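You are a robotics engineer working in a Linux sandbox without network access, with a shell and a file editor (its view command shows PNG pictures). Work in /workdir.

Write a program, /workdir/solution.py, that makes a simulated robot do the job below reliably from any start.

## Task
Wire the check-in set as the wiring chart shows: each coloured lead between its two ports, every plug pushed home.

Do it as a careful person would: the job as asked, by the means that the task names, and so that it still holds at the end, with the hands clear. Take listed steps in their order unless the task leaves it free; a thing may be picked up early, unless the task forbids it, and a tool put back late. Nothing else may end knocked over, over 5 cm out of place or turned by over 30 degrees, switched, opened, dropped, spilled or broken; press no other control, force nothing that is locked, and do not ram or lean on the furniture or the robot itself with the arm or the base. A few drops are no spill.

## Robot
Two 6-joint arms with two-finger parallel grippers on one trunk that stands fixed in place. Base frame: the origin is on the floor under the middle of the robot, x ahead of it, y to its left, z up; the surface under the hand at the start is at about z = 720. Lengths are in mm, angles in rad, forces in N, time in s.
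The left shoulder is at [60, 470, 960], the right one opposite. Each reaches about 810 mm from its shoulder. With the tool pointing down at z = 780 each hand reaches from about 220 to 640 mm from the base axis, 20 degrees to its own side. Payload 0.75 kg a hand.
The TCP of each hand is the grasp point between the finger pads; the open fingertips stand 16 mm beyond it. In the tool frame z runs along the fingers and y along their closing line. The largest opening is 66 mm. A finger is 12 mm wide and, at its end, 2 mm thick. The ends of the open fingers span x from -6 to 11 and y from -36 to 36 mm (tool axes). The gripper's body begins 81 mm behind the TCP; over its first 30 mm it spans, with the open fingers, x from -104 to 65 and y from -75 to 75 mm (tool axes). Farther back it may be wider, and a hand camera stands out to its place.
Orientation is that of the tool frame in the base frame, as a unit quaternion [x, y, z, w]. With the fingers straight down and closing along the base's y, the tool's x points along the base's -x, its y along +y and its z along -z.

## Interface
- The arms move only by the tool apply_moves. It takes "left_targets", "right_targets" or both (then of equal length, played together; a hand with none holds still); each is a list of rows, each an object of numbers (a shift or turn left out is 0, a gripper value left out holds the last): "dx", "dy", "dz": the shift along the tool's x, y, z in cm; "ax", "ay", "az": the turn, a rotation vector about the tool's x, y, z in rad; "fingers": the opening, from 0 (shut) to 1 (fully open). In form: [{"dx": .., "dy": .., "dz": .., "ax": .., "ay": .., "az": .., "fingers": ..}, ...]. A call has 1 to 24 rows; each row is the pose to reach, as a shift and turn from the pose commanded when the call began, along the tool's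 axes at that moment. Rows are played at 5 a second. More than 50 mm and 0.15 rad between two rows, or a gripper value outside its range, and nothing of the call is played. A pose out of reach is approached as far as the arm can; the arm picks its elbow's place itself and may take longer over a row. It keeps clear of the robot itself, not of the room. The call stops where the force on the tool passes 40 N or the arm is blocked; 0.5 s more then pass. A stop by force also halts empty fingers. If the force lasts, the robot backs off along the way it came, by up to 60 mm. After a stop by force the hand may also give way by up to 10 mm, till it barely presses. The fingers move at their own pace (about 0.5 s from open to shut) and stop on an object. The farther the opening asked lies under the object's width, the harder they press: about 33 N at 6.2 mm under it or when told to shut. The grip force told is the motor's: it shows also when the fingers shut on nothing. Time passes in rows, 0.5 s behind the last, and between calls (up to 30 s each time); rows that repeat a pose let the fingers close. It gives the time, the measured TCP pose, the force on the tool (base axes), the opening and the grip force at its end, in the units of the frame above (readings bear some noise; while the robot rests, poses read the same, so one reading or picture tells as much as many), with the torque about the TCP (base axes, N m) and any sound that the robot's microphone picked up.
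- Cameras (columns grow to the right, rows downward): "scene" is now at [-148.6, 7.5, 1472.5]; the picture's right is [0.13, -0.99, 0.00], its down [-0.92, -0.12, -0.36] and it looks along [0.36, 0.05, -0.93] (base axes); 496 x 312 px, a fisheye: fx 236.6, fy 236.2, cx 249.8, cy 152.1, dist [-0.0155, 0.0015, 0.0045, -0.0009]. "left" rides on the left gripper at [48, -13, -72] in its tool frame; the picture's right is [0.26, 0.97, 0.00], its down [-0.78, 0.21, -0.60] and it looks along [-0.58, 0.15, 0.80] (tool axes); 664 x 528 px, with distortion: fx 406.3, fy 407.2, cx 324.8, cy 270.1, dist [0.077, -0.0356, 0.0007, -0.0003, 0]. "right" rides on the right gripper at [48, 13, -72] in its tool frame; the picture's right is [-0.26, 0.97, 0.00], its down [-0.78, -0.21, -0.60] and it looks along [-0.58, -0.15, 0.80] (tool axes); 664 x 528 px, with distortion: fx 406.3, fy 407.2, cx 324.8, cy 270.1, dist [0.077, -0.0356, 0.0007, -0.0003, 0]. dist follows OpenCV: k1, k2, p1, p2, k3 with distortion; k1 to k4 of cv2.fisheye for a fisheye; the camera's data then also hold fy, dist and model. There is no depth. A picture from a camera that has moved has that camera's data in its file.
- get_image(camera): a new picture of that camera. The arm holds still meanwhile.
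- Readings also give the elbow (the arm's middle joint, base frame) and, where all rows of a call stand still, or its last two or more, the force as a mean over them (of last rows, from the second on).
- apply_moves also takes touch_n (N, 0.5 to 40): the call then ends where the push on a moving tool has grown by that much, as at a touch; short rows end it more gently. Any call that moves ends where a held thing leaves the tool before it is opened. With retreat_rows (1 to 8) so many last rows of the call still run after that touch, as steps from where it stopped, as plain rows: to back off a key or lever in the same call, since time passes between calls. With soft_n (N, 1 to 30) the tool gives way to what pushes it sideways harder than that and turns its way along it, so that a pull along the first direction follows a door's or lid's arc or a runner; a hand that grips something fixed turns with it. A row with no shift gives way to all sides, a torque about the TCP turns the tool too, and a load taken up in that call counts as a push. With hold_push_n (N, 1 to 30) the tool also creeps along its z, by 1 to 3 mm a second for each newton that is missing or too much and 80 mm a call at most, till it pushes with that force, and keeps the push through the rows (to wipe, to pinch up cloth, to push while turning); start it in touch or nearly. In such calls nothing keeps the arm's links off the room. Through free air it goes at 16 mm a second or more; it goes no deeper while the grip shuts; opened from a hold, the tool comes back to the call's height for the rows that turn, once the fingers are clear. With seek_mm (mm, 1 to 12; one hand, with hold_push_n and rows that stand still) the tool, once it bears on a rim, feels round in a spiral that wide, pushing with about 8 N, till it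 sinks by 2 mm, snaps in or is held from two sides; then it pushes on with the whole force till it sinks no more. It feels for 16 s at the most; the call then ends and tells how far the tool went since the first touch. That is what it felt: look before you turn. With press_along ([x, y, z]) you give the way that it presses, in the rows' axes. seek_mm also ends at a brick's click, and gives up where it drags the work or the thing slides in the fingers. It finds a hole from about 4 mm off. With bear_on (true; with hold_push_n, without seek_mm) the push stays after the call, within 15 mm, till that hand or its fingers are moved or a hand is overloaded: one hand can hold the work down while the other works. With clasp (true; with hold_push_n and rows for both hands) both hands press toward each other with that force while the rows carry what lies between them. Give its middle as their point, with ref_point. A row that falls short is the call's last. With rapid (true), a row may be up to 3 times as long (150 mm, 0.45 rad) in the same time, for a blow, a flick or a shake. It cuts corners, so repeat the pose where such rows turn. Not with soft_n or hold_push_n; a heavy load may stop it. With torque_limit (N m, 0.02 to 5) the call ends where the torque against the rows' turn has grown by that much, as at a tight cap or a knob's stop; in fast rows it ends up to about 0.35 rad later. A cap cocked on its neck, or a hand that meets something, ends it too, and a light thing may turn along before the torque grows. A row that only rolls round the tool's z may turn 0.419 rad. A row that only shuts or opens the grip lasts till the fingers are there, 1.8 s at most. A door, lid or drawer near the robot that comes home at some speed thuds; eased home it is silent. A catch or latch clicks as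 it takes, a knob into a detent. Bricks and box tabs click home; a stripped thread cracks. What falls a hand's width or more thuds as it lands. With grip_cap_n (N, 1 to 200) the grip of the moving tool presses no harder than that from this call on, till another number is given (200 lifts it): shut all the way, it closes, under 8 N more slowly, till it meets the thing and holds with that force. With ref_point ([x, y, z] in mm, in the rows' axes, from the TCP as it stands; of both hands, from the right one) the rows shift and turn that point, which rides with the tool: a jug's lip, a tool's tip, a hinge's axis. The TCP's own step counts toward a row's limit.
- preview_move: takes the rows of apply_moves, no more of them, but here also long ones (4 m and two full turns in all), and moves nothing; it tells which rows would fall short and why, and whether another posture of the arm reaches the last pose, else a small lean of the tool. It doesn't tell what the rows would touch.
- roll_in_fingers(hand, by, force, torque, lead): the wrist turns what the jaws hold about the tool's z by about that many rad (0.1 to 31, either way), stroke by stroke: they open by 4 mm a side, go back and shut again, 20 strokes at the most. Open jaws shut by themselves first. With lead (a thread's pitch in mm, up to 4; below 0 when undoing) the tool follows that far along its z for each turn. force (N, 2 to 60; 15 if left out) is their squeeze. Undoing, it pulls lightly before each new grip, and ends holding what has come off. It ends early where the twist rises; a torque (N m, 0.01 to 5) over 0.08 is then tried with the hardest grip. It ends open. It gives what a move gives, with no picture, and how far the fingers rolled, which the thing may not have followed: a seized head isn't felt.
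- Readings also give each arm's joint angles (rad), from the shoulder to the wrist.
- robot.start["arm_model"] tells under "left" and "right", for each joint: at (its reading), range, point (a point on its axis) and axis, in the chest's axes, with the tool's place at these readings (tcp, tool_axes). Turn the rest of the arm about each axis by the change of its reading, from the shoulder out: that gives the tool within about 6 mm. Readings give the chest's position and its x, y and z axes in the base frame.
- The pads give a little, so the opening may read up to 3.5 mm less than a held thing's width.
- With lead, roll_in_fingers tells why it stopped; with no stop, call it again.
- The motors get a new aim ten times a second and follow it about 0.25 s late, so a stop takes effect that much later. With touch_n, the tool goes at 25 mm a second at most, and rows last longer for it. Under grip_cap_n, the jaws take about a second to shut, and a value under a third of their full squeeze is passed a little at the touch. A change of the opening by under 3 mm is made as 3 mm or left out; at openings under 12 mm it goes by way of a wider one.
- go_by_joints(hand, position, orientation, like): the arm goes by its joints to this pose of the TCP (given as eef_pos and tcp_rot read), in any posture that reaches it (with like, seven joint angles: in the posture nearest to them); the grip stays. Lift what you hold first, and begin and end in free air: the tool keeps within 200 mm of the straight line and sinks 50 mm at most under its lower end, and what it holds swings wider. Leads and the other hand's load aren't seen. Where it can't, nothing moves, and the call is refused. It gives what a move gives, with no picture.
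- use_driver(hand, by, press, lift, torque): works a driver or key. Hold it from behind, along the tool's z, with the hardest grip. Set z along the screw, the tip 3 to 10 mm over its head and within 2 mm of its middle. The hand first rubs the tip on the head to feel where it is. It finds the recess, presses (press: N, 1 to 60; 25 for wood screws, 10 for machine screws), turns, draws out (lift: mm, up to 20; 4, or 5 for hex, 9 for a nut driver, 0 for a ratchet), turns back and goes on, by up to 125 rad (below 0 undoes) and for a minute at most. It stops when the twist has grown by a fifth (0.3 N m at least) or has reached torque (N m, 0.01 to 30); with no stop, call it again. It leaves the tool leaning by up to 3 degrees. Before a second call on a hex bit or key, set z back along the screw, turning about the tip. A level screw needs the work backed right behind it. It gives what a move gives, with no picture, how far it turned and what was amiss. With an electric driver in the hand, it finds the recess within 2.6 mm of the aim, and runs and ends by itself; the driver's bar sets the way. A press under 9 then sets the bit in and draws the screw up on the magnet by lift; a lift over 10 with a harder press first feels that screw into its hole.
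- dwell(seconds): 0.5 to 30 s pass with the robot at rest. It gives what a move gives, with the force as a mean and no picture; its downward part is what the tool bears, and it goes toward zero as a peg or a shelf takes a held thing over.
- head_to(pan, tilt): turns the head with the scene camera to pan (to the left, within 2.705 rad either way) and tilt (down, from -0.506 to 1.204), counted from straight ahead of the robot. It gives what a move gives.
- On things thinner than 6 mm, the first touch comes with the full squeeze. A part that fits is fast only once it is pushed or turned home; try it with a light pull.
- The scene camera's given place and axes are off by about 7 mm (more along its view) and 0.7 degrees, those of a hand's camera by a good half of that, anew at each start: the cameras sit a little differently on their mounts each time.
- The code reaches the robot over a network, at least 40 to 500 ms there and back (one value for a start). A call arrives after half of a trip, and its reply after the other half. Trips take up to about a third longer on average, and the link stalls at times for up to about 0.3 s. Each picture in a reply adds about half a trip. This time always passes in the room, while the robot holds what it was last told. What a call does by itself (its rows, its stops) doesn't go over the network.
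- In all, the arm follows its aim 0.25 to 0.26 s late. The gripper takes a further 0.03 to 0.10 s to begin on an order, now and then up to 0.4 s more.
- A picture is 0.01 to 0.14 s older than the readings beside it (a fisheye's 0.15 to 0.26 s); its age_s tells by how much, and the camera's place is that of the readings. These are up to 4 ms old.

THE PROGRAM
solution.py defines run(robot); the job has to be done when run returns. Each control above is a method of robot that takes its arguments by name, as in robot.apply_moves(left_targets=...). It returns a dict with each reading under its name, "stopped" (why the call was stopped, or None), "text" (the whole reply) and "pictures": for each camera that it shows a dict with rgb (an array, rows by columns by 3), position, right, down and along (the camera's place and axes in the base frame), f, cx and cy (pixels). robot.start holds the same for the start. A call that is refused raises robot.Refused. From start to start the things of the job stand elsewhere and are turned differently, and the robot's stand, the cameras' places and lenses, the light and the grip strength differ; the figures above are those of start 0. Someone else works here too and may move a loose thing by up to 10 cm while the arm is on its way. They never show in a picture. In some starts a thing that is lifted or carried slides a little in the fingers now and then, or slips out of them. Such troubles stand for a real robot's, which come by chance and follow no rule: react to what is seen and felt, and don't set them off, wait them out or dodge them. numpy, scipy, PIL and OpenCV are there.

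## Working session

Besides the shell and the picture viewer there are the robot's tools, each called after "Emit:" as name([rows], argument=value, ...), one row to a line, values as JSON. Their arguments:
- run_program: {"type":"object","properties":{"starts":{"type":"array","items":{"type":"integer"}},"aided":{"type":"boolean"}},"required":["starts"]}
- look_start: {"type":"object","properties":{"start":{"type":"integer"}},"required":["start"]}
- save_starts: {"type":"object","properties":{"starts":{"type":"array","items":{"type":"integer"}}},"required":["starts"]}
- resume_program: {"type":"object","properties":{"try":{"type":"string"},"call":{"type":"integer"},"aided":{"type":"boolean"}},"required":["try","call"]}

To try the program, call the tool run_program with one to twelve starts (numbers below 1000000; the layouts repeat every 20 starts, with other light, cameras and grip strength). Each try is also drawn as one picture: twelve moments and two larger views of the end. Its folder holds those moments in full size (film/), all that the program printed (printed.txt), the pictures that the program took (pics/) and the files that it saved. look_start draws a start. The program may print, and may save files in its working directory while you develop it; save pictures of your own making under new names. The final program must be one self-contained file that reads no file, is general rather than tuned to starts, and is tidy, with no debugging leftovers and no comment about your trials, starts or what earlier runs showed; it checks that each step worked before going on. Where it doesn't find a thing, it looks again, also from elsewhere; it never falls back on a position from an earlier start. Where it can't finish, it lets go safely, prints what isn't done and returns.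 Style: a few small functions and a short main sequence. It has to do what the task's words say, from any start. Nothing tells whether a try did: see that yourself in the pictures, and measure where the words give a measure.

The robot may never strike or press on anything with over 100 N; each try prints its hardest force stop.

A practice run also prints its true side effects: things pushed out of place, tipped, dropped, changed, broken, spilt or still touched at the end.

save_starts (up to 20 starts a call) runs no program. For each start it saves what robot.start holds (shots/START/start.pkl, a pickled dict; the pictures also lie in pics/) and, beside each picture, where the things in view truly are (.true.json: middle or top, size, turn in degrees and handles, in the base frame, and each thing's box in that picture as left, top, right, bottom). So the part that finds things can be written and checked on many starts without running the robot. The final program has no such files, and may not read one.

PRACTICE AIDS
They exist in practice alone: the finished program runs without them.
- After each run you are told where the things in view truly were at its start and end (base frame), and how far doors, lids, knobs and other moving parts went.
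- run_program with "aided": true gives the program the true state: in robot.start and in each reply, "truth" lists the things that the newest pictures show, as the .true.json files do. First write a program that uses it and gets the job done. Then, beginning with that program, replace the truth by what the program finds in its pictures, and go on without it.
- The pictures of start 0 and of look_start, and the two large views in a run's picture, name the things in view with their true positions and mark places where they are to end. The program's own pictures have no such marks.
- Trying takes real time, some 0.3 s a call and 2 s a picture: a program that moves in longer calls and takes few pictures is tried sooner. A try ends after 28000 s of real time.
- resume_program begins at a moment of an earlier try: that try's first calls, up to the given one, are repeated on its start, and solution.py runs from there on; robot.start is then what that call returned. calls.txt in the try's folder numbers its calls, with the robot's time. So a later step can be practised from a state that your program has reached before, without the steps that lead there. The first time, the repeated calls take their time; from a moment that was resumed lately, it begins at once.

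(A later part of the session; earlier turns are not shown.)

```bash
cd /workdir && cat src/d_models.py src/e_arm.py
```

```text
# ---------------------------------------------------------------- the fingers and the ports

FINGER = np.array([[-4.1, 0, -9], [-0.6, 0, 16], [10, 0, 16], [14.7, 11.5, -9]])  # outline, tool frame


def finger_points(points, opening, side):
    return (points + [0, opening / 2, 0]) * [1, side, 1]


def finger_edges(opening):
    outlines = finger_points(FINGER, opening, 1), finger_points(FINGER, opening, -1)[::-1]
    return np.concatenate([stroke(line[k + 1], line[k], count) for line in outlines
                           for k, count in enumerate((14, 8, 14))])


def finger_bodies(mount, opening):
    """Corners of both fingers in the camera's frame, first the one on the camera's side."""
    body = np.r_[FINGER[1:], [[-38, 11, -59], [-38, 150, -59], [-12, 62, -48], [22, 32, -48]]]
    near = np.sign(mount[1, 3])
    return [apply(inverse(mount), finger_points(body, opening, side)) for side in (near, -near)]


def frame_edges(y, width, height, bright_inside):
    corners = [(0, y + a * width / 2, PORT_Z + b * height / 2) for a, b in ((1, 1), (-1, 1), (-1, -1), (1, -1))]
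    corners = corners if bright_inside else corners[::-1]
    return np.concatenate([stroke(a, b, int(2 + np.linalg.norm(np.subtract(a, b)) / 4), 0.2)
                           for a, b in zip(corners, corners[1:] + corners[:1])])


def port_edges(name):
    port = PORTS[name]
    kind = port.kind
    if kind == DC:
        angle = np.linspace(0, 2 * np.pi, 12, endpoint=False)[:, None] + [0, 0.02]
        radius = (kind.nose_width + HOLE_PLAY) / 2
        hole = np.stack([0 * angle, port.y + radius * np.sin(angle), PORT_Z + radius * np.cos(angle)], axis=-1)
    else:
        hole = frame_edges(port.y, kind.nose_width + HOLE_PLAY, kind.nose_height + HOLE_PLAY, False)
    if name == "KEY WRITER":
        return hole
    return np.concatenate([hole, frame_edges(port.y, *BEZEL, True)])


PORT_EDGES = np.concatenate([port_edges(name) for name in PORTS])


def set_edges(camera_y):
    """Edge samples of the ports, and of those sides of the black boxes that stand out from the camera's place."""
    sides = [stroke(*[(2.7, y, 14.5), (2.7, y, top)][::-way], int(top / 2) - 5, 0)
             for y, way, top in BOX_SIDES if way * (y - camera_y) > 0]
    return np.concatenate([PORT_EDGES, *sides])


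def find_bezels(view):
    """Corners of the white four-sided plates with a dark hole in their middle."""
    white = cv2.GaussianBlur(view.rgb.min(axis=2), (0, 0), 0.7)
    plates = []
    for level in range(50, 240, 15):
        outlines, links = cv2.findContours((white > level).astype(np.uint8), cv2.RETR_CCOMP, cv2.CHAIN_APPROX_NONE)
        for hole, link in zip(outlines, links[0] if outlines else []):
            rim = outlines[link[3]]
            area = cv2.contourArea(rim) if link[3] >= 0 and len(hole) > 8 else 0
            if area < 300 or not 0.02 < cv2.contourArea(hole) / area < 0.3:
                continue
            hull = cv2.convexHull(rim)
            corners = cv2.approxPolyDP(hull, 0.04 * cv2.arcLength(hull, True), True)[:, 0]
            middle = hole[:, 0].mean(axis=0)
            if (len(corners) == 4 and area > 0.93 * cv2.contourArea(hull) and cv2.contourArea(corners) > 0.85 * area
                    and np.linalg.norm(middle - corners.mean(axis=0)) < 0.1 * area ** 0.5
                    and all(np.linalg.norm(middle - other.mean(axis=0)) > 6 for other in plates)):
                plates.append(corners.astype(float))
    return plates


# ---------------------------------------------------------------- the arms

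class Chain:
    """The joints of one arm, in the base frame, as its readings tell them."""

    def __init__(self, start, side):
        model = start["arm_model"][side]
        self.used = [k for k, (low, high) in enumerate(model["range"]) if high > low]
        self.zero, self.axes, self.points, self.limits = (
            np.array(model[key], float)[self.used] for key in ("at", "axis", "point", "range"))
        self.chest = pose(start["chest position"], Rotation.from_matrix(np.array(start["chest axes"]).T).as_rotvec())
        self.tool = pose(model["tcp"], Rotation.from_matrix(np.array(model["tool_axes"]).T).as_rotvec())

    def forward(self, angles):
        matrix = self.chest
        for axis, point, turn in zip(self.axes, self.points, angles - self.zero):
            joint = pose(turn=unit(axis) * turn)
            joint[:3, 3] = point - joint[:3, :3] @ point
            matrix = matrix @ joint
        return matrix @ self.tool

    def solve(self, target, angles):
        scale = np.r_[1, 1, 1, 200, 200, 200]
        for _ in range(30):
            miss, slopes = jacobian(lambda a: vector(inverse(target) @ self.forward(a)) * scale, angles)
            if np.linalg.norm(miss) < 0.01:
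                break
            step = np.linalg.solve(slopes.T @ slopes + np.eye(6), slopes.T @ miss)
            angles = angles - step / max(1, abs(step).max() / 0.3)
        return angles


def camera_pose(picture):
    axes = np.array([picture["right"], picture["down"], picture["along"]]).T
    return pose(picture["position"], Rotation.from_matrix(axes).as_rotvec())


class Tracker:
    """Where an arm's tool truly is in the set's frame. A Kalman filter, fed by pictures of the
    ports, holds the set's place (x, y, turn), six joint offsets and six local leftovers."""

    LOCAL = np.r_[[1.5] * 3, [0.005] * 3]

    def __init__(self, chain, mount):
        self.chain, self.mount = chain, mount
        self.state = np.r_[500.0, -70.0, np.zeros(13)]
        self.spread = np.diag(np.r_[60, 70, 0.04, 0.015, 0.008, 0.008, 0.04, 0.04, 0.04, self.LOCAL] ** 2)
        self.last = None

    def base(self, state):
        return pose((state[0], state[1], TABLE_Z), (0, 0, state[2]))

    def tool(self, angles, state=None):
        state = self.state if state is None else state
        return nudged(inverse(self.base(state)) @ self.chain.forward(angles + state[3:9]), state[9:])

    def angles_for(self, tool, angles):
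        target = self.base(self.state) @ tool @ inverse(pose(self.state[9:12], self.state[12:]))
        return self.chain.solve(target, angles + self.state[3:9]) - self.state[3:9]

    def expect(self, angles):
        """The camera's expected pose, its slopes by the state, and its spread."""
        if self.last is not None:
            keep = np.r_[np.ones(9), np.full(6, 0.96 * np.exp(-np.linalg.norm(angles - self.last) / 0.5))]
            self.state = self.state * keep
            self.spread = self.spread * np.outer(keep, keep) + np.diag(
                np.r_[np.full(9, 1e-8), (1 - keep[9:] ** 2) * self.LOCAL ** 2])
        self.last = angles
        camera = self.tool(angles) @ self.mount
        slopes = jacobian(lambda s: vector(inverse(camera) @ self.tool(angles, s) @ self.mount), self.state)[1]
        return camera, slopes, slopes @ self.spread @ slopes.T

    def update(self, view, angles):
        """Correct the state by the ports in view; tells how many edge samples agreed."""
        camera, slopes, prior = self.expect(angles)
        edges = set_edges(camera[1, 3])
        near = apply(inverse(camera), edges[:, 0])
        edges = edges[(near[:, 2] > 40) & (near[:, 2] < 420) & (sample(view.clear, view.project(near), 0) > 0)]
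        if len(edges) < 10:
            return 0
        field = view.rgb[..., :2].mean(axis=2)

        def place(step):
            return inverse(nudged(camera, step))

        sway = jacobian(lambda x: view.project(apply(place(x), edges[:, 0])).mean(axis=0), np.zeros(6))[1]
        reach = np.clip(3.5 * np.trace(sway @ prior @ sway.T) ** 0.5, 9, 36)
        shift = best_shift(view, field, apply(inverse(camera), edges), reach, 12)
        start = step_for_shift(view, place, edges[:, 0], shift, prior)
        fit = fit_edges(view, field, place, lambda _: edges, prior, (6, 4, 2), 6, start)
        if fit.matched.sum() < max(10, 0.45 * fit.seen.sum()):
            return 0
        gain = self.spread @ slopes.T @ inverse(prior)
        self.state = self.state + gain @ fit.step
        self.spread = self.spread - gain @ (prior - fit.spread) @ gain.T
        return fit.matched.sum()

    def acquire(self, view, angles):
        """Find the set anew: try each plate in view as each port, and keep the best reading."""
        camera, slopes, prior = self.expect(angles)
        field = view.rgb.min(axis=2)

        def place(step):
            return inverse(nudged(camera, step))

        tries = []
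        for corners in find_bezels(view):
            for port in PORTS.values():
                plate = np.array([(0, port.y + a * BEZEL[0] / 2, PORT_Z + b * BEZEL[1] / 2)
                                  for a in (1, -1) for b in (1, -1)])
                expected = view.project(apply(inverse(camera), plate))
                order = (unit(expected - expected.mean(axis=0)) @ unit(corners - corners.mean(axis=0)).T).argmax(axis=1)
                step = np.zeros(6)
                for _ in range(5):
                    miss, rate = jacobian(lambda x: (view.project(apply(place(x), plate)) - corners[order]).ravel(), step)
                    step = prior @ rate.T @ np.linalg.solve(rate @ prior @ rate.T + np.eye(8), rate @ step - miss)
                    step /= max(1, (step @ np.linalg.solve(prior, step)) ** 0.5 / 6)
                if step @ np.linalg.solve(prior, step) < 25:
                    fit = fit_edges(view, field, place, lambda _: PORT_EDGES, prior, (8, 8, 6, 4, 2), 6, step)
                    tries.append((2 * fit.matched.sum() - fit.seen.sum(), fit.step))
        tries.sort(key=lambda entry: -entry[0])
        if not tries or tries[0][0] < 50:
            return False
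        score, step = tries[0]
        if any(other > 0.8 * score for other, moved in tries if np.linalg.norm(moved[:3] - step[:3]) > 25):
            return False
        goal, origin = nudged(camera, step), self.state
        for _ in range(4):
            miss, rate = jacobian(lambda s: vector(inverse(goal) @ self.tool(angles, s) @ self.mount), self.state)
            self.state = origin + self.spread @ rate.T @ np.linalg.solve(
                rate @ self.spread @ rate.T, rate @ (self.state - origin) - miss)
        return self.update(view, angles) > 0
```

```bash
cd /workdir && cat src/f_plug.py src/g_hand.py
```

```text
# ---------------------------------------------------------------- the plugs
# A plug's frame lies in the middle of its body's front face, with x along the nose.

ROUNDING = 1.9
BOOT = (3.95, 2.75, 9.0)  # radius at the body, radius at the cord, length
TINTS = {"green": (-0.7, 1, -0.3), "orange": (1, -0.9, -0.3), "blue": (-0.7, -0.3, 1), "red": (1, -1.1, 0)}
LYING = (4, 4, 0.6, 0.02, 0.03, 0.15)  # how far a plug on the table may be off a guess
ROOM = 16  # mm beside a plug that are searched for other leads
Plug = namedtuple("Plug", "colour kind pose quality room")


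def box_corners(low, high):
    return np.array([(x, y, z) for x in (low[0], high[0]) for y in (low[1], high[1]) for z in (low[2], high[2])])


def body_corners(kind, inset=0.0):
    half = np.array([0, kind.width, kind.height]) / 2
    return box_corners(-half - (kind.length, 0, 0) + inset, half - inset)


def boot_points(kind, extra=0.0):
    angle = np.linspace(0, 2 * np.pi, 10, endpoint=False)
    return np.array([(-kind.length - back, radius * np.cos(a), radius * np.sin(a))
                     for back, radius in ((0, BOOT[0]), (BOOT[2] + extra, BOOT[1])) for a in angle])


def plug_bodies(kind, in_camera, cord=8.0):
    """A plug's body, nose and boot with a piece of the cord, in the camera's frame."""
    half = np.array([0, kind.nose_width, kind.nose_height]) / 2
    nose = box_corners(-half, half + (kind.nose_length, 0, 0))
    return [apply(in_camera, part) for part in (body_corners(kind), nose, boot_points(kind, cord))]


def outline(kind, in_camera):
    """Edge samples round the plug's body and along its boot, as the camera sees them."""
    corners = apply(in_camera, body_corners(kind, ROUNDING))
    flat = (corners[:, :2] / corners[:, 2:]).astype(np.float32)
    ring = corners[cv2.convexHull(flat, returnPoints=False)[:, 0]]
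    strokes = []
    for a, b in zip(ring, np.roll(ring, -1, axis=0)):
        out = -ROUNDING * unit(np.cross(a, b))
        strokes.append(stroke(a + out, b + out, int(np.clip(np.linalg.norm(np.cross(b - a, unit(a))), 5, 14)), 0.05))
    body = np.concatenate(strokes)
    boot = apply(in_camera, boot_points(kind, 6) * [1, 1.3, 1.3])
    shade = cv2.convexHull((boot[:, :2] / boot[:, 2:]).astype(np.float32))
    strokes = [body[[cv2.pointPolygonTest(shade, tuple(p[:2] / p[2]), False) < 0 for p in body[:, 0]]]]
    root, end = apply(in_camera, [(-kind.length, 0, 0), (-kind.length - BOOT[2], 0, 0)])
    across = unit(np.cross(root, end))
    sides = np.concatenate([stroke(root - BOOT[0] * across, end - BOOT[1] * across, 6),
                            stroke(end + BOOT[1] * across, root + BOOT[0] * across, 6)])
    full = apply(in_camera, body_corners(kind))
    shade = cv2.convexHull((full[:, :2] / full[:, 2:]).astype(np.float32))
    strokes.append(sides[[cv2.pointPolygonTest(shade, tuple(p[:2] / p[2]), False) < 0 for p in sides[:, 0]]])
    return apply(inverse(in_camera), np.concatenate(strokes))


def tint(view, colour):
    return view.rgb @ np.float32(TINTS[colour])


def fit_plug(view, colour, kind, in_camera, spread, reach):
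    """Fit a plug's outline near a pose in the camera's frame; spread is how far it may be off."""
    field, prior = tint(view, colour), np.diag(np.square(spread))

    def place(step):
        return nudged(in_camera, step)

    edges = outline(kind, in_camera)
    shift = best_shift(view, field, apply(in_camera, edges), reach, 8)
    start = step_for_shift(view, place, edges[:, 0], shift, prior)
    return fit_edges(view, field, place, lambda matrix: outline(kind, matrix), prior, (10, 6, 4, 2), 3, start)


class Table:
    """What one picture shows of the leads on the table in front of the board."""

    GRID = np.stack([*np.mgrid[-300:-2, -520:480], np.full((298, 1000), 6)], axis=-1).astype(float)

    def __init__(self, view, camera):
        self.view, self.to_camera = view, inverse(camera)
        self.pixels = view.project(apply(self.to_camera, self.GRID)).astype(np.float32)
        shown = self.from_above(view.clear) > 0
        grey = np.median(self.from_above(view.rgb)[shown][::10], axis=0) if shown.sum() > 500 else np.ones(3)
        self.rgb = cv2.GaussianBlur(view.rgb, (0, 0), 1.0) * np.float32(grey.mean() / grey)
        red, green, blue = np.moveaxis(self.rgb / (self.rgb.max(axis=2, keepdims=True) + 40), 2, 0)
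        self.masks = {"green": green - red - 2 * np.maximum(blue - green, 0) > 0.12,
                      "blue": blue - np.maximum(red, green) > 0.2,
                      "orange": red - green - abs(green - blue) > 0.075}  # the red lead as well
        self.masks = {colour: mask * view.clear for colour, mask in self.masks.items()}
        self.leads = np.bitwise_or.reduce(list(self.masks.values()))

    def from_above(self, image):
        return cv2.remap(image, self.pixels, None, cv2.INTER_NEAREST)

    def plugs(self, ports):
        """The plugs in full view that belong in any of these ports."""
        found = []
        for colour, mask in self.masks.items():
            thick = cv2.distanceTransform(cv2.morphologyEx(self.from_above(mask), cv2.MORPH_CLOSE, np.ones((3, 3))),
                                          cv2.DIST_L2, 5)
            for _ in range(12):
                _, radius, _, (column, row) = cv2.minMaxLoc(thick)
                if radius < 4.8:
                    break
                cv2.circle(thick, (column, row), 16, 0, -1)
                found += self.plugs_at(colour, self.GRID[row, column], ports)
        return distinct(plug for plug in found if plug.quality > 0.5)

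    def rough_pose(self, colour, spot):
        """The pose near this spot at which a plug's outline best follows the colour's mask."""
        kind, tries = LAN if colour == "blue" else USB_A, []
        scale = self.view.lens[0, 0] / apply(self.to_camera, spot)[2]
        grid = scale * np.mgrid[-8:9, -8:9].reshape(2, -1).T
        for yaw in np.arange(-12, 12) * np.pi / 12:
            guess = self.to_camera @ pose((*spot[:2], kind.height / 2), (0, 0, yaw)) @ pose((kind.length / 2, 0, 0))
            pixels, normals = self.view.normals(apply(guess, outline(kind, guess)))
            inside, outside = (sample(self.masks[colour], pixels + grid[:, None] + way * scale * normals, 0)
                               for way in (2.2, -2.0))
            score = (inside > outside).mean(axis=1)
            tries.append((score.max(), grid[score.argmax()], guess))
        _, shift, guess = max(tries, key=lambda entry: entry[0])
        return nudged(guess, step_for_shift(self.view, lambda step: nudged(guess, step), [(-kind.length / 2, 0, 0)],
                                            shift, np.diag([99.0, 99, 0, 0, 0, 0])))

    def plugs_at(self, colour, spot, ports):
        """A fit at this spot for each kind of plug that it may be."""
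        guess, plugs = self.rough_pose(colour, spot), []
        inside = self.view.cover([apply(guess, body_corners(DC, 2))], 0) > 0
        if colour == "orange" and inside.any():
            hue, saturation, _ = cv2.cvtColor(self.rgb, cv2.COLOR_RGB2HSV)[inside].T
            colour = "red" if np.median((hue[saturation >= np.median(saturation)] + 60) % 360) < 64.5 else colour
        kinds = {PORTS[port].kind for port in ports if LEADS[port] == colour}
        for kind, back in product(kinds, (0, 7)):  # a shiny nose may look like a part of the body
            start = guess @ pose((-back, 0, 0))
            fit = fit_plug(self.view, colour, kind, start, LYING, 3)
            in_camera = nudged(start, fit.step)
            corners = np.concatenate(plug_bodies(kind, in_camera, 2))
            if sample(self.view.clear, self.view.project(corners), 0).all():
                plugs.append(Plug(colour, kind, inverse(self.to_camera) @ in_camera, fit.matched.mean(),
                                  self.room(kind, in_camera)))
        return plugs

    def room(self, kind, in_camera):
        """How far the leads keep from a plug's sides, where the fingers go."""
        margin = int(1.6 * self.view.lens[0, 0] / in_camera[2, 3]) + 1
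        others = self.leads * (1 - self.view.cover(plug_bodies(kind, in_camera), margin))
        along, side, out = np.meshgrid(np.arange(5, 23) - kind.length, (1, -1), np.arange(ROOM), indexing="ij")
        points = np.stack([along, side * (kind.width / 2 + out), 0 * out + 4 - kind.height / 2], axis=-1)
        taken = sample(others, self.view.project(apply(in_camera, points)), 0) > 0
        return np.where(taken, out, ROOM).min()


def distinct(plugs):
    """The best fit of each plug."""
    kept = []
    for plug in sorted(plugs, key=lambda plug: -plug.quality):
        if all(np.linalg.norm(middle(plug) - middle(other)) > 12 for other in kept):
            kept.append(plug)
    return kept


def middle(plug):
    return apply(plug.pose, (-plug.kind.length / 2, 0, 0))


class Arm:
    """One arm with its camera. The joints stick: each trails its aim by a lag that depends on
    the way it last moved, so the aims are led by these lags, which are learnt on the way."""

    def __init__(self, robot, side):
        self.robot, self.side = robot, side
        self.chain = Chain(robot.start, side)
        self.snapped = False
        self.read(robot.start)
        self.aim = self.angles.copy()
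        self.lag = np.r_[np.zeros(6), STICKING]  # each joint's lag: its middle, and the part that the way adds
        self.lag_spread = np.diag(np.r_[np.full(6, 0.01), 0.25 * STICKING] ** 2)
        given = inverse(self.chain.forward(self.angles)) @ camera_pose(robot.start["pictures"][side])
        self.tracker = Tracker(self.chain, given)

    def read(self, reply):
        angles = np.array(reply[f"{self.side}_joint angles"], float)[self.chain.used]
        place, slopes = jacobian(lambda a: self.chain.forward(a)[:3, 3], angles)
        self.angles = angles + np.linalg.pinv(slopes) @ (reply[f"{self.side}_eef_pos"] - place)
        self.opening = reply[f"{self.side}_width"]
        self.force = np.array(reply[f"{self.side}_contact_force"], float)
        self.stopped = reply.get("stopped")
        self.listen(reply)

    def listen(self, reply):
        self.snapped |= any(line.startswith("heard:") and "snap" in line for line in reply["text"].splitlines())

    @property
    def tool(self):
        return self.tracker.tool(self.angles)

    @property
    def camera(self):
        return self.tool @ self.tracker.mount

    def play(self, aims, opening=None, rapid=False):
        """Send joint aims as rows, with rows between where they lie far apart; tells whether all were played."""
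        limit, queue = np.array([42, 0.13]) * (3 if rapid else 1), [self.aim]
        for aim in aims:
            step = vector(inverse(self.chain.forward(queue[-1])) @ self.chain.forward(aim))
            count = int(max(np.linalg.norm(step.reshape(2, 3), axis=1) / limit)) + 1
            queue += list(np.linspace(queue[-1], aim, count + 1)[1:])
        for first in range(1, len(queue), 24):
            origin, rows = inverse(self.chain.forward(self.aim)), []
            for aim in queue[first:first + 24]:
                step = vector(origin @ self.chain.forward(aim)) * [0.1, 0.1, 0.1, 1, 1, 1]
                rows.append(dict(zip(("dx", "dy", "dz", "ax", "ay", "az"), step.tolist())))
                if opening is not None:
                    rows[-1]["fingers"] = min(1.0, opening / 66)
            self.read(self.robot.apply_moves(**{f"{self.side}_targets": rows}, rapid=rapid))
            self.aim = aim
            if self.stopped:
                self.aim = self.angles.copy()
                self.lag_spread[:6, :6] += 0.008 ** 2 * np.eye(6)
                return False
        self.aim = self.chain.solve(self.chain.forward(self.aim), self.angles)
        return True

    def lead(self, path):
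        """Aims that draw the joints along a path of angles, and the way each joint moves last."""
        aims, aim, at, way = [], self.aim, self.angles, np.zeros(6)
        middle, half = self.lag[:6], self.lag[6:]
        for angles in path:
            moves = abs(angles - at) > 0.0008
            way = np.where(moves, np.sign(angles - at), way)
            at = np.where(moves, angles, at)
            aim = np.where(moves, at + middle + way * half, np.clip(aim, at + middle - half, at + middle + half))
            aims.append(aim)
        return aims, way

    def learn_lag(self, before, way):
        way = way * (abs(self.angles - before) > 0.001)
        travel = np.linalg.norm(self.angles - before)
        self.lag_spread += np.diag(np.r_[np.full(6, 0.0003 + 0.008 * travel), (0.01 + 0.1 * travel) * STICKING] ** 2)
        slopes = jacobian(lambda a: self.chain.forward(a)[:3, 3], self.angles)[1]
        jitter = 0.004 * np.r_[-np.linalg.solve(slopes[:, :3], slopes[:, 3:]), np.eye(3)]  # turns about the TCP
        noise = np.diag(np.where(way, 0.001, 0.7 * STICKING) ** 2) + jitter @ jitter.T
        model = np.c_[np.eye(6), np.diag(way)]
        gain = self.lag_spread @ model.T @ inverse(model @ self.lag_spread @ model.T + noise)
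        self.lag += gain @ (self.aim - self.angles - model @ self.lag)
        self.lag[6:] = np.clip(self.lag[6:], 0.4 * STICKING, 1.8 * STICKING)
        self.lag_spread -= gain @ model @ self.lag_spread

    def path(self, goals, pace):
        """Joint angles along straight lines through the goals."""
        path, tool = [self.angles], self.tool
        for goal in goals:
            step = vector(inverse(tool) @ goal)
            count = int(max(np.linalg.norm(step[:3]) / pace, np.linalg.norm(step[3:]) / 0.08)) + 1
            for k in range(count):
                path.append(self.tracker.angles_for(nudged(tool, step * (k + 1) / count), path[-1]))
            tool = goal
        return path[1:]

    def move(self, *goals, opening=None, pace=25, free=True):
        before = self.angles
        path = self.path(goals, pace)
        if not self.reaches(goals[-1], path[-1]):
            return False
        aims, way = self.lead(path)
        done = self.play(aims + aims[-1:], opening)
        if done and free and abs(self.aim - self.angles).max() < 0.06:
            self.learn_lag(before, way)
        return done

    def settle(self, goal, within, rounds):
        """Correct the tool's place until the readings are at the goal."""
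        for _ in range(rounds):
            if np.linalg.norm(self.tool[:3, 3] - goal[:3, 3]) < within or not self.move(goal):
                break

    def reaches(self, tool, angles):
        low, high = self.chain.limits.T
        return all((low < angles) & (angles < high)) and abs(vector(inverse(tool) @ self.tracker.tool(angles))).max() < 0.5

    def ease(self, tool):
        """How far, in rad, the joints keep from the shoulder's limit and from singular postures at a pose."""
        angles = self.tracker.angles_for(tool, self.chain.zero)
        if not self.reaches(tool, angles):
            return -1.0
        return min(self.chain.limits[1, 1] - 0.03 - angles[1], angles[2] - 0.42, angles[4] - 0.22)

    def go(self, position, pitch=0.0, **options):
        """Move to a place in the base frame."""
        return self.move(inverse(self.tracker.base(self.tracker.state)) @ hand_pose(position, 0, pitch), **options)

    def park(self):
        self.go((340, 380 if self.side == "left" else -380, 1000), opening=66, pace=40)

    def grip(self, opening):
        self.play([self.aim] * 4, opening)

    def picture(self):
        reply = self.robot.get_image(camera=self.side)
        self.listen(reply)
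        return View(reply["pictures"][self.side])

    def fingers(self):
        return finger_bodies(self.tracker.mount, self.opening)

    def calibrate(self):
        """Find the camera's true pose on the tool from the outline of the open fingers."""
        view = self.picture()
        field, edges, given = view.rgb.max(axis=2), finger_edges(self.opening), self.tracker.mount
        prior = np.diag(np.r_[4, 4, 7, [0.004] * 3] ** 2)

        def place(step):
            return inverse(nudged(given, step))

        shift = best_shift(view, field, apply(inverse(given), edges), 45, 6)
        start = step_for_shift(view, place, edges[:, 0], shift, prior)
        fit = fit_edges(view, field, place, lambda _: edges, prior, (25, 16, 8, 4, 2), 4, start)
        if fit.matched.mean() > 0.6:
            self.tracker.mount = nudged(given, fit.step)
        return fit.matched.mean() > 0.6
```

```bash
cd /workdir && cat src/h_hold.py src/i_job.py
```

```text
# ---------------------------------------------------------------- handling a plug

IN_HAND = np.array([1.5, 0.5, 1.0, 0.01, 0.04, 0.015])  # how far a held plug may be off its last pose
IN_PORT = (3, 0.5, 0.4, 0.02, 0.06, 0.08)  # how far a plug in a port may be off a guess
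ENTERING = ((3, 0), (6, 0.5), (9, 1.5), (12, 2.5), (15, 3))  # pushes in N, forward and down
SEATING = ((12, 3), (12, 5), (15, 4), (18, 6), (18, 3), (22, 6), (27, 8), (33, 8), (40, 11))


def port_pose(port, depth=0.0):
    """A plug's pose on a port's axis; at depth 0 it is home."""
    return pose((depth, PORTS[port].y, PORT_Z))


def seated_bodies(arm, seated):
    return [body for port in seated for body in plug_bodies(PORTS[port].kind, inverse(arm.camera) @ port_pose(port))]


def look(arm, seated, held=()):
    """Take a picture, and correct the arm's place by the ports that it shows."""
    near, far = arm.fingers()
    view = arm.picture().without([near])
    arm.tracker.update(view.without([far, *held, *seated_bodies(arm, seated)]), arm.angles)
    return view


def look_at_table(arm, seated):
    return Table(look(arm, seated).without(arm.fingers() + seated_bodies(arm, seated)), arm.camera)


def look_at_port(arm, port, seated):
    """The plug that sticks in a port, or None."""
    colour, kind = LEADS[port], PORTS[port].kind
    arm.move(hand_pose((-85, PORTS[port].y, 85), 0, np.radians(20)), opening=66, pace=35)
    view, plugs = look(arm, seated | {port}).without(arm.fingers()), []
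    for depth, droop in ((0, 0), (-4, 0), (-4, -0.15)):
        guess = port_pose(port, depth) @ pose(turn=(0, droop, 0))
        fit = fit_plug(view, colour, kind, inverse(arm.camera) @ guess, IN_PORT, 12)
        plugs.append(Plug(colour, kind, nudged(guess, fit.step), fit.matched.mean(), ROOM))
    plug = max(plugs, key=lambda plug: plug.quality)
    return plug if plug.quality > 0.5 else None


def grasp_pose(plug, pitch, height=0.0):
    """The tool's pose with the fingertips beside a plug, so high above its underside."""
    tool = hand_pose((0, 0, 0), np.arctan2(plug.pose[1, 0], plug.pose[0, 0]), pitch)
    spot = apply(plug.pose, (11 - plug.kind.length, 0, -plug.kind.height / 2))
    tool[:3, 3] = spot + (0, 0, height) - tool[:3, :3] @ FINGER[2]
    return tool


def clear_of_boxes(tool):
    """Whether the gripper's body stays above the boxes; the printer is the tall one."""
    face = apply(tool, [(x, y, -81) for x in np.linspace(-104, 65, 9) for y in (-75, 0, 75)])
    return all((face[:, 0] < -8) | (face[:, 2] > np.where(face[:, 1] > 225, 120, 90)))


class Slide:
    """Keeps a plug's tip on a line into the boxes while it goes forward. The joints keep the lag that
    they have and never turn back; the arm is so soft that a push is an aim far beyond the port."""

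    def __init__(self, hold, axis):
        self.arm, self.tip, self.mouth = hold.arm, hold.tip, axis[:3, 3]
        self.turn = hold.tool_for(axis)[:3, :3]
        self.lag, self.drift = self.arm.aim - self.arm.angles, np.zeros(3)

    @property
    def place(self):
        """Where the tip is, from the line's mouth."""
        return apply(self.arm.tool, self.tip) - self.mouth

    def aim(self, depth):
        goal = pose(self.mouth + self.drift + (depth, 0, 0) - self.turn @ self.tip)
        goal[:3, :3] = self.turn
        return self.arm.tracker.angles_for(goal, self.arm.angles) + self.lag

    def advance(self, depth):
        self.drift[1:] -= 0.35 * self.place[1:]
        self.arm.play([self.aim(depth)] * 2)

    def press(self, forward, down):
        """Push and ease off again. The fingers hold above the plug's axis, so a straight push needs
        a downward part; more of it if the plug has begun to rear up."""
        slopes = jacobian(lambda angles: apply(self.arm.tracker.tool(angles), self.tip), self.arm.angles)[1]
        force = (forward, 0, -down) - forward * self.place * (0, 0.05, 0.1)
        rest, strain = self.aim(self.place[0] + 1), slopes.T @ force / STIFFNESS
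        shares = (0.7, 1, 1, 1, 1) if forward < 20 else (1, 1, 1)
        self.arm.play([rest + share * strain for share in (*shares, 3 / forward)], rapid=True)


class Hold:
    """A plug in an arm's fingers."""

    def __init__(self, arm, plug, seated):
        self.arm, self.colour, self.kind, self.seated = arm, plug.colour, plug.kind, seated
        upright = hand_pose((0, 0, 0))
        centred = vector(upright @ inverse(arm.tool) @ plug.pose) * [1, 0, 1, 0, 1, 0]  # as the fingers set it
        self.in_tool = inverse(upright) @ nudged(np.eye(4), centred)
        self.tip = apply(self.in_tool, (self.kind.nose_length, 0, 0))
        self.slide = None

    @property
    def pose(self):
        return self.arm.tool @ self.in_tool

    def lean(self):
        """How far the hand leans when the plug is level."""
        return np.arctan2(self.in_tool[2, 0], -self.in_tool[0, 0])

    def tool_for(self, plug):
        """The tool's pose that puts the plug there, as far as the hand may lean."""
        excess = self.lean() - np.clip(self.lean(), 0, 0.7)
        return plug @ pose((0, 0, 20 * abs(excess)), (0, excess, 0)) @ inverse(self.in_tool)

    def gripped(self):
        return abs(self.arm.opening + 1.1 - self.kind.width) < 1.0

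    def firm(self):
        """Whether the plug lies well enough in the fingers to be pushed."""
        along, _, up = apply(inverse(self.in_tool), FINGER[2])
        return self.gripped() and 4 - self.kind.length < along < -11 and up < -2.5 and 0.25 < self.lean() < 0.7

    def check(self, slack=1.0):
        """Look where the plug and the ports are; tells whether the plug is seen in the fingers."""
        in_camera = inverse(self.arm.tracker.mount) @ self.in_tool
        view = look(self.arm, self.seated, plug_bodies(self.kind, in_camera, 30))
        for spread, reach in ((slack, 12), (4, 36)):
            fit = fit_plug(view, self.colour, self.kind, in_camera, IN_HAND * [spread, 1, spread, 1, spread, 1], reach)
            if fit.matched.sum() > max(8, 0.65 * fit.seen.sum()):
                self.in_tool = nudged(self.in_tool, fit.step)
                return self.gripped()
        return False

    def lift_to(self, goal):
        """Lift the plug over the other leads, to a place above the goal."""
        above = pose((min(0, -50 - goal[0, 3]), 0, 80 - goal[2, 3])) @ goal
        rise = pose((min(0, -50 - self.pose[0, 3]), 0, 80 - self.pose[2, 3])) @ self.arm.tool
        return self.arm.move(rise, self.tool_for(above), pace=18) and self.check(2)

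    def line_up(self, axis):
        """Bring the tip to 20 mm before a mouth, going forward at the end."""
        return all(self.arm.move(self.tool_for(axis @ pose((-back - self.kind.nose_length, 0, 0))), pace=12)
                   and self.check() and self.firm() for back in (32, 20))

    def feel_tip(self, port):
        """One camera can't tell well how far off the plug is, so touch the plate above the hole with it."""
        axis = pose((0, 0, 5.5)) @ port_pose(port)
        if not self.line_up(axis):
            return False
        self.tip = apply(self.in_tool, (self.kind.nose_length, 0, 0))
        slide = Slide(self, axis)
        for depth in np.arange(-17, 4.1, 3):
            slide.advance(depth)
        slide.press(5, 0)
        if not (self.check() and self.firm()):
            return False
        ray = apply(self.in_tool, (-self.kind.length / 2, 0, 0)) - self.arm.tracker.mount[:3, 3]
        tip = apply(self.in_tool, (self.kind.nose_length, 0, 0))
        error = apply(self.arm.tool, tip)[0]
        self.tip, self.felt = tip - ray * error / (self.arm.tool[0, :3] @ ray), self.in_tool
        return self.back_off() and abs(error) < 6

    def back_off(self):
        self.arm.play([self.arm.angles + self.arm.lag[:6]] * 2)
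        return self.arm.move(pose((-12, 0, 0)) @ self.arm.tool, pace=4, free=False)

    def unmoved(self):
        """Whether the plug still lies in the fingers as when its tip was felt."""
        before, now = (apply(inverse(self.arm.tracker.mount) @ matrix, body_corners(self.kind))
                       for matrix in (self.felt, self.in_tool))
        return np.linalg.norm(unit(before) - unit(now), axis=1).max() < 0.01

    def enter(self, port):
        """Creep along the port's axis; tells whether the nose has gone into the hole."""
        if not (self.line_up(port_pose(port)) and self.unmoved()):
            return False
        self.slide = Slide(self, port_pose(port))
        for count, depth in enumerate(np.arange(-18, 3.1, 1.4)):
            self.slide.advance(depth)
            if count in (4, 10) and not (self.check() and self.unmoved()):
                return False
        for push in ENTERING:
            self.slide.press(*push)
            if self.slide.place[0] > 2 or self.arm.snapped:
                return True
        self.back_off()
        return False

    def insert(self, port):
        """Carry the plug to a port and set its nose in."""
        self.arm.snapped = False
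        if not self.lift_to(port_pose(port)):
            return False
        for _ in range(4):
            if not (self.check() and self.firm()):
                return False
            if self.feel_tip(port) and self.enter(port):
                return True
        return False

    def push_home(self):
        """Push harder and harder, until the plug snaps home or gives way in the fingers."""
        for push in SEATING:
            depth, _, rise = self.slide.place
            if self.arm.snapped or not self.gripped() or depth > self.kind.nose_length + 2.5 or abs(rise) > 3:
                break
            self.slide.press(*push)
        self.arm.play([self.arm.angles + self.arm.lag[:6]] * 2)

    def put_down(self, spot):
        goal = pose((*spot, self.kind.height / 2))
        if self.gripped():
            self.lift_to(goal)
            self.arm.move(self.tool_for(pose((0, 0, 15)) @ goal), pace=12)
            self.check()
            self.arm.move(self.tool_for(goal), pace=5, free=False)


def let_go(arm, opening):
    """Open the fingers and draw them up and back."""
    arm.grip(opening)
    arm.move(pose((-8, 0, 25)) @ arm.tool, pose((-25, 0, 65)) @ arm.tool, pace=12)


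def grasp(arm, plug, seated):
    """Shut the fingers on a plug. Gives the hold, or None."""
    hold = Hold(arm, plug, seated)
    arm.grip(0)
    if hold.gripped():
        return hold
    let_go(arm, plug.kind.width + 14)
    return None


def pick_up(arm, plug, pitch, seated):
    """Come down on a lying plug, looking again at each stage. Gives the hold, or None."""
    hover = grasp_pose(plug._replace(pose=plug.pose @ pose((-24, 0, 0))), pitch, 44)
    if not arm.move(pose((0, 0, 60)) @ hover, hover, opening=56):
        return None
    near = [other for other in look_at_table(arm, seated).plugs(set(LEADS) - seated)
            if other[:2] == plug[:2] and np.linalg.norm(other.pose[:3, 3] - plug.pose[:3, 3]) < 15]
    if not near:
        return None
    plug = near[0]
    opening = plug.kind.width + 2 * np.clip(plug.room - 3.5, 3.5, 8)
    for height, spread in ((19, 3), (6 if plug.room < 4 else -2, 2)):
        goal = grasp_pose(plug, pitch, height)
        arm.move(goal, opening=opening, pace=8, free=height > 0)
        arm.settle(goal, 1.2 if height > 0 else 3.5, 2)
        fit = fit_plug(look(arm, seated), plug.colour, plug.kind, inverse(arm.camera) @ plug.pose,
                       (spread, spread, 0.7, 0.01, 0.01, 0.03 * spread), 7 * spread)
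        if fit.matched.sum() < 0.5 * fit.seen.sum():
            let_go(arm, opening)
            return None
        plug = plug._replace(pose=nudged(plug.pose, fit.step))
    hold = grasp(arm, plug, seated)
    if hold:
        arm.move(pose((-5, 0, 25)) @ goal, pace=8)
        hold.check()
    return hold


def take_in_port(arm, plug, port, pitch, seated):
    """Take hold of a plug that hangs part way in its port, ready to push it. Gives the hold, or None."""
    goal = grasp_pose(plug, pitch, -3)
    behind = pose((-10, 0, 0)) @ goal
    arm.move(pose((0, 0, 25)) @ behind, opening=plug.kind.width + 14)
    look(arm, seated | {port})
    arm.move(behind, goal, pace=5)
    hold = grasp(arm, plug, seated)
    if hold:
        hold.check()
        hold.tip = apply(inverse(arm.tool), (plug.pose[0, 3] + plug.kind.nose_length, PORTS[port].y, PORT_Z))
        hold.slide = Slide(hold, port_pose(port))
    return hold


# ---------------------------------------------------------------- the job

PITCHES = np.radians([30, 25, 35, 20])  # how far the hand may lean back over a plug that it pushes
UPRIGHT = np.radians([10, 0])  # leans that only serve to move a plug on the table
VIEWS = ((-170, 120, 10), (-205, 180, -10), (-130, 120, -5))  # x, z and lean of the hand in a search
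Step = namedtuple("Step", "cost plug port arm pitch direct")


def find_set(arm):
    """Calibrate an arm's camera, and find the ports with it."""
    y = 50 if arm.side == "left" else -120
    for shift, height, pitch in ((0, 0, 0), (50, 30, 0.2), (-50, -20, -0.2), (100, 0, 0.1)):
        arm.go((340, y + shift, 830 + height), pitch, opening=66)
        if arm.calibrate():
            break
    for shift, height, pitch in ((0, 0, 0.35), (60, 30, 0.25), (-60, -20, 0.45), (120, 20, 0.35), (-120, 20, 0.35)):
        arm.go((330, y + shift, 860 + height), pitch)
        if arm.tracker.acquire(arm.picture().without(arm.fingers()), arm.angles):
            return True
    return False


def in_front_of(plug, port):
    """Whether a plug lies where the lead from this port will hang."""
    x, y, _ = apply(plug.pose, (10 - plug.kind.length, 0, 0))
    return x > -100 and abs(y - PORTS[port].y) < 27


class Job:
    def __init__(self, robot):
        self.arms = Arm(robot, "left"), Arm(robot, "right")
        self.active = None
        self.seated, self.tries = set(), Counter()
        self.plugs, self.taken = [], np.zeros(Table.GRID.shape[:2], np.uint8)
        for arm in self.arms:
            arm.park()

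    def use(self, arm):
        """Give an arm the room in front of the set."""
        if self.active not in (None, arm):
            self.active.park()
        self.active = arm
        return arm

    def arm_at(self, y):
        return self.use(self.arms[0 if y > 0 else 1])

    def open_ports(self):
        return [port for port in LEADS if port not in self.seated]

    def search(self):
        """Find the loose plugs; where some are missing, look again from elsewhere."""
        ports, found = self.open_ports(), []
        self.taken[:] = 0
        sway = 37 * sum(self.tries.values()) % 60 - 30
        for round_, (x, z, lean) in enumerate(VIEWS):
            places = [y for y in np.arange(-380, 300, 110) + sway + 45 * round_
                      if y < 320 and (round_ or any(abs(y - PORTS[port].y) < 140 for port in ports))]
            for y in places[::-1] if self.active is self.arms[0] else places:
                arm = self.arm_at(y)
                arm.move(hand_pose((x, y, z), 0, np.radians(lean)), opening=66, pace=35)
                table = look_at_table(arm, self.seated)
                self.taken |= table.from_above(table.leads)
                found += table.plugs(ports)
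            self.plugs = distinct(found)
            if len(self.pairs()) == len(ports):
                break

    def pairs(self):
        """The loose plugs, each with the port that it goes to."""
        pairs = []
        for colour, kind in {plug[:2] for plug in self.plugs}:
            ports = [port for port in self.open_ports() if (LEADS[port], PORTS[port].kind) == (colour, kind)]
            plugs = [plug for plug in self.plugs if plug[:2] == (colour, kind)][:len(ports)]
            ways = [[(middle(plug)[1] - PORTS[port].y) ** 2 for port in ports] for plug in plugs]
            pairs += [(plugs[a], ports[b]) for a, b in zip(*linear_sum_assignment(ways))]
        return pairs

    def steps(self, plug, port):
        """The ways to put a plug into its port, or else to lay it in a better place."""
        blocks = sum(in_front_of(other, port) for other in self.plugs if other is not plug)
        blocking = any(in_front_of(plug, other) for other in self.open_ports() if other != port)
        cost = 40 * self.tries[port] + 4 * (ROOM - plug.room) - 0.1 * plug.pose[0, 3]
        for arm, pitch in product(self.arms, np.r_[PITCHES, UPRIGHT]):
            grasp = grasp_pose(plug, pitch)
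            ease = arm.ease(grasp) if clear_of_boxes(grasp) else -1
            if ease < 0:
                continue
            at_port = arm.ease(port_pose(port) @ inverse(plug.pose) @ grasp) if pitch in PITCHES else -1
            lean = 10 * abs(pitch - PITCHES[0])
            if at_port > 0 and plug.room >= 4:
                yield Step(cost + 100 * blocks + lean - 60 * min(ease, at_port, 0.1), plug, port, arm, pitch, True)
            yield Step(cost + (70 if blocking else 250) + lean - 60 * min(ease, 0.2), plug, port, arm, pitch, False)

    def free_spot(self, hold, port):
        """A place on the table near a port, within reach and away from the leads."""
        free = cv2.distanceTransform(1 - self.taken, cv2.DIST_L2, 5)
        spots = []
        for x, y in product(range(-130, -60, 15), range(-110, 111, 10)):
            plug = Plug(hold.colour, hold.kind, pose((x, PORTS[port].y + y, hold.kind.height / 2)), 1, ROOM)
            row, column = np.int32(middle(plug)[:2] - Table.GRID[0, 0, :2])
            room = min(free[row - 15:row + 15, column].min(), 25)
            blocking = any(in_front_of(plug, other) for other in LEADS if other != port)
            spots.append((0.15 * abs(y) - room + 30 * blocking, plug.pose))
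        for _, spot in sorted(spots, key=lambda entry: entry[0]):
            tool = hold.tool_for(spot)
            if clear_of_boxes(tool) and hold.arm.ease(tool) > 0:
                return spot[:2, 3]
        return hold.pose[:2, 3]

    def seat(self, hold, port, pitch):
        """Push a plug home; if it slips from the fingers before it snaps, take it anew where it hangs."""
        arm = hold.arm
        for _ in range(4):
            if hold:
                hold.push_home()
                let_go(arm, hold.kind.width + 14)
            plug = look_at_port(arm, port, self.seated)
            if plug is None:
                return
            if arm.snapped and plug.pose[0, 3] > -2:
                break
            arm.snapped = False
            hold = take_in_port(arm, plug, port, pitch, self.seated)
        self.seated.add(port)

    def advance(self):
        """Seat one more plug, or make way for one."""
        self.search()
        steps = [step for pair in self.pairs() for step in self.steps(*pair)]
        if not steps:
            self.tries[None] += 1
            return
        _, plug, port, arm, pitch, direct = min(steps, key=lambda step: step.cost)
        self.tries[port] += 1
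        hold = pick_up(self.use(arm), plug, pitch, self.seated)
        if hold and direct and hold.insert(port):
            self.seat(hold, port, pitch)
        elif hold:
            hold.put_down(self.free_spot(hold, port))
            let_go(arm, plug.kind.width + 14)


def run(robot):
    job = Job(robot)
    if all(find_set(job.use(arm)) for arm in job.arms):
        while job.open_ports() and sum(job.tries.values()) < 24:
            job.advance()
    job.use(None)
    print(f"Not plugged in: {', '.join(job.open_ports())}" if job.open_ports() else "All leads are plugged in.")
```

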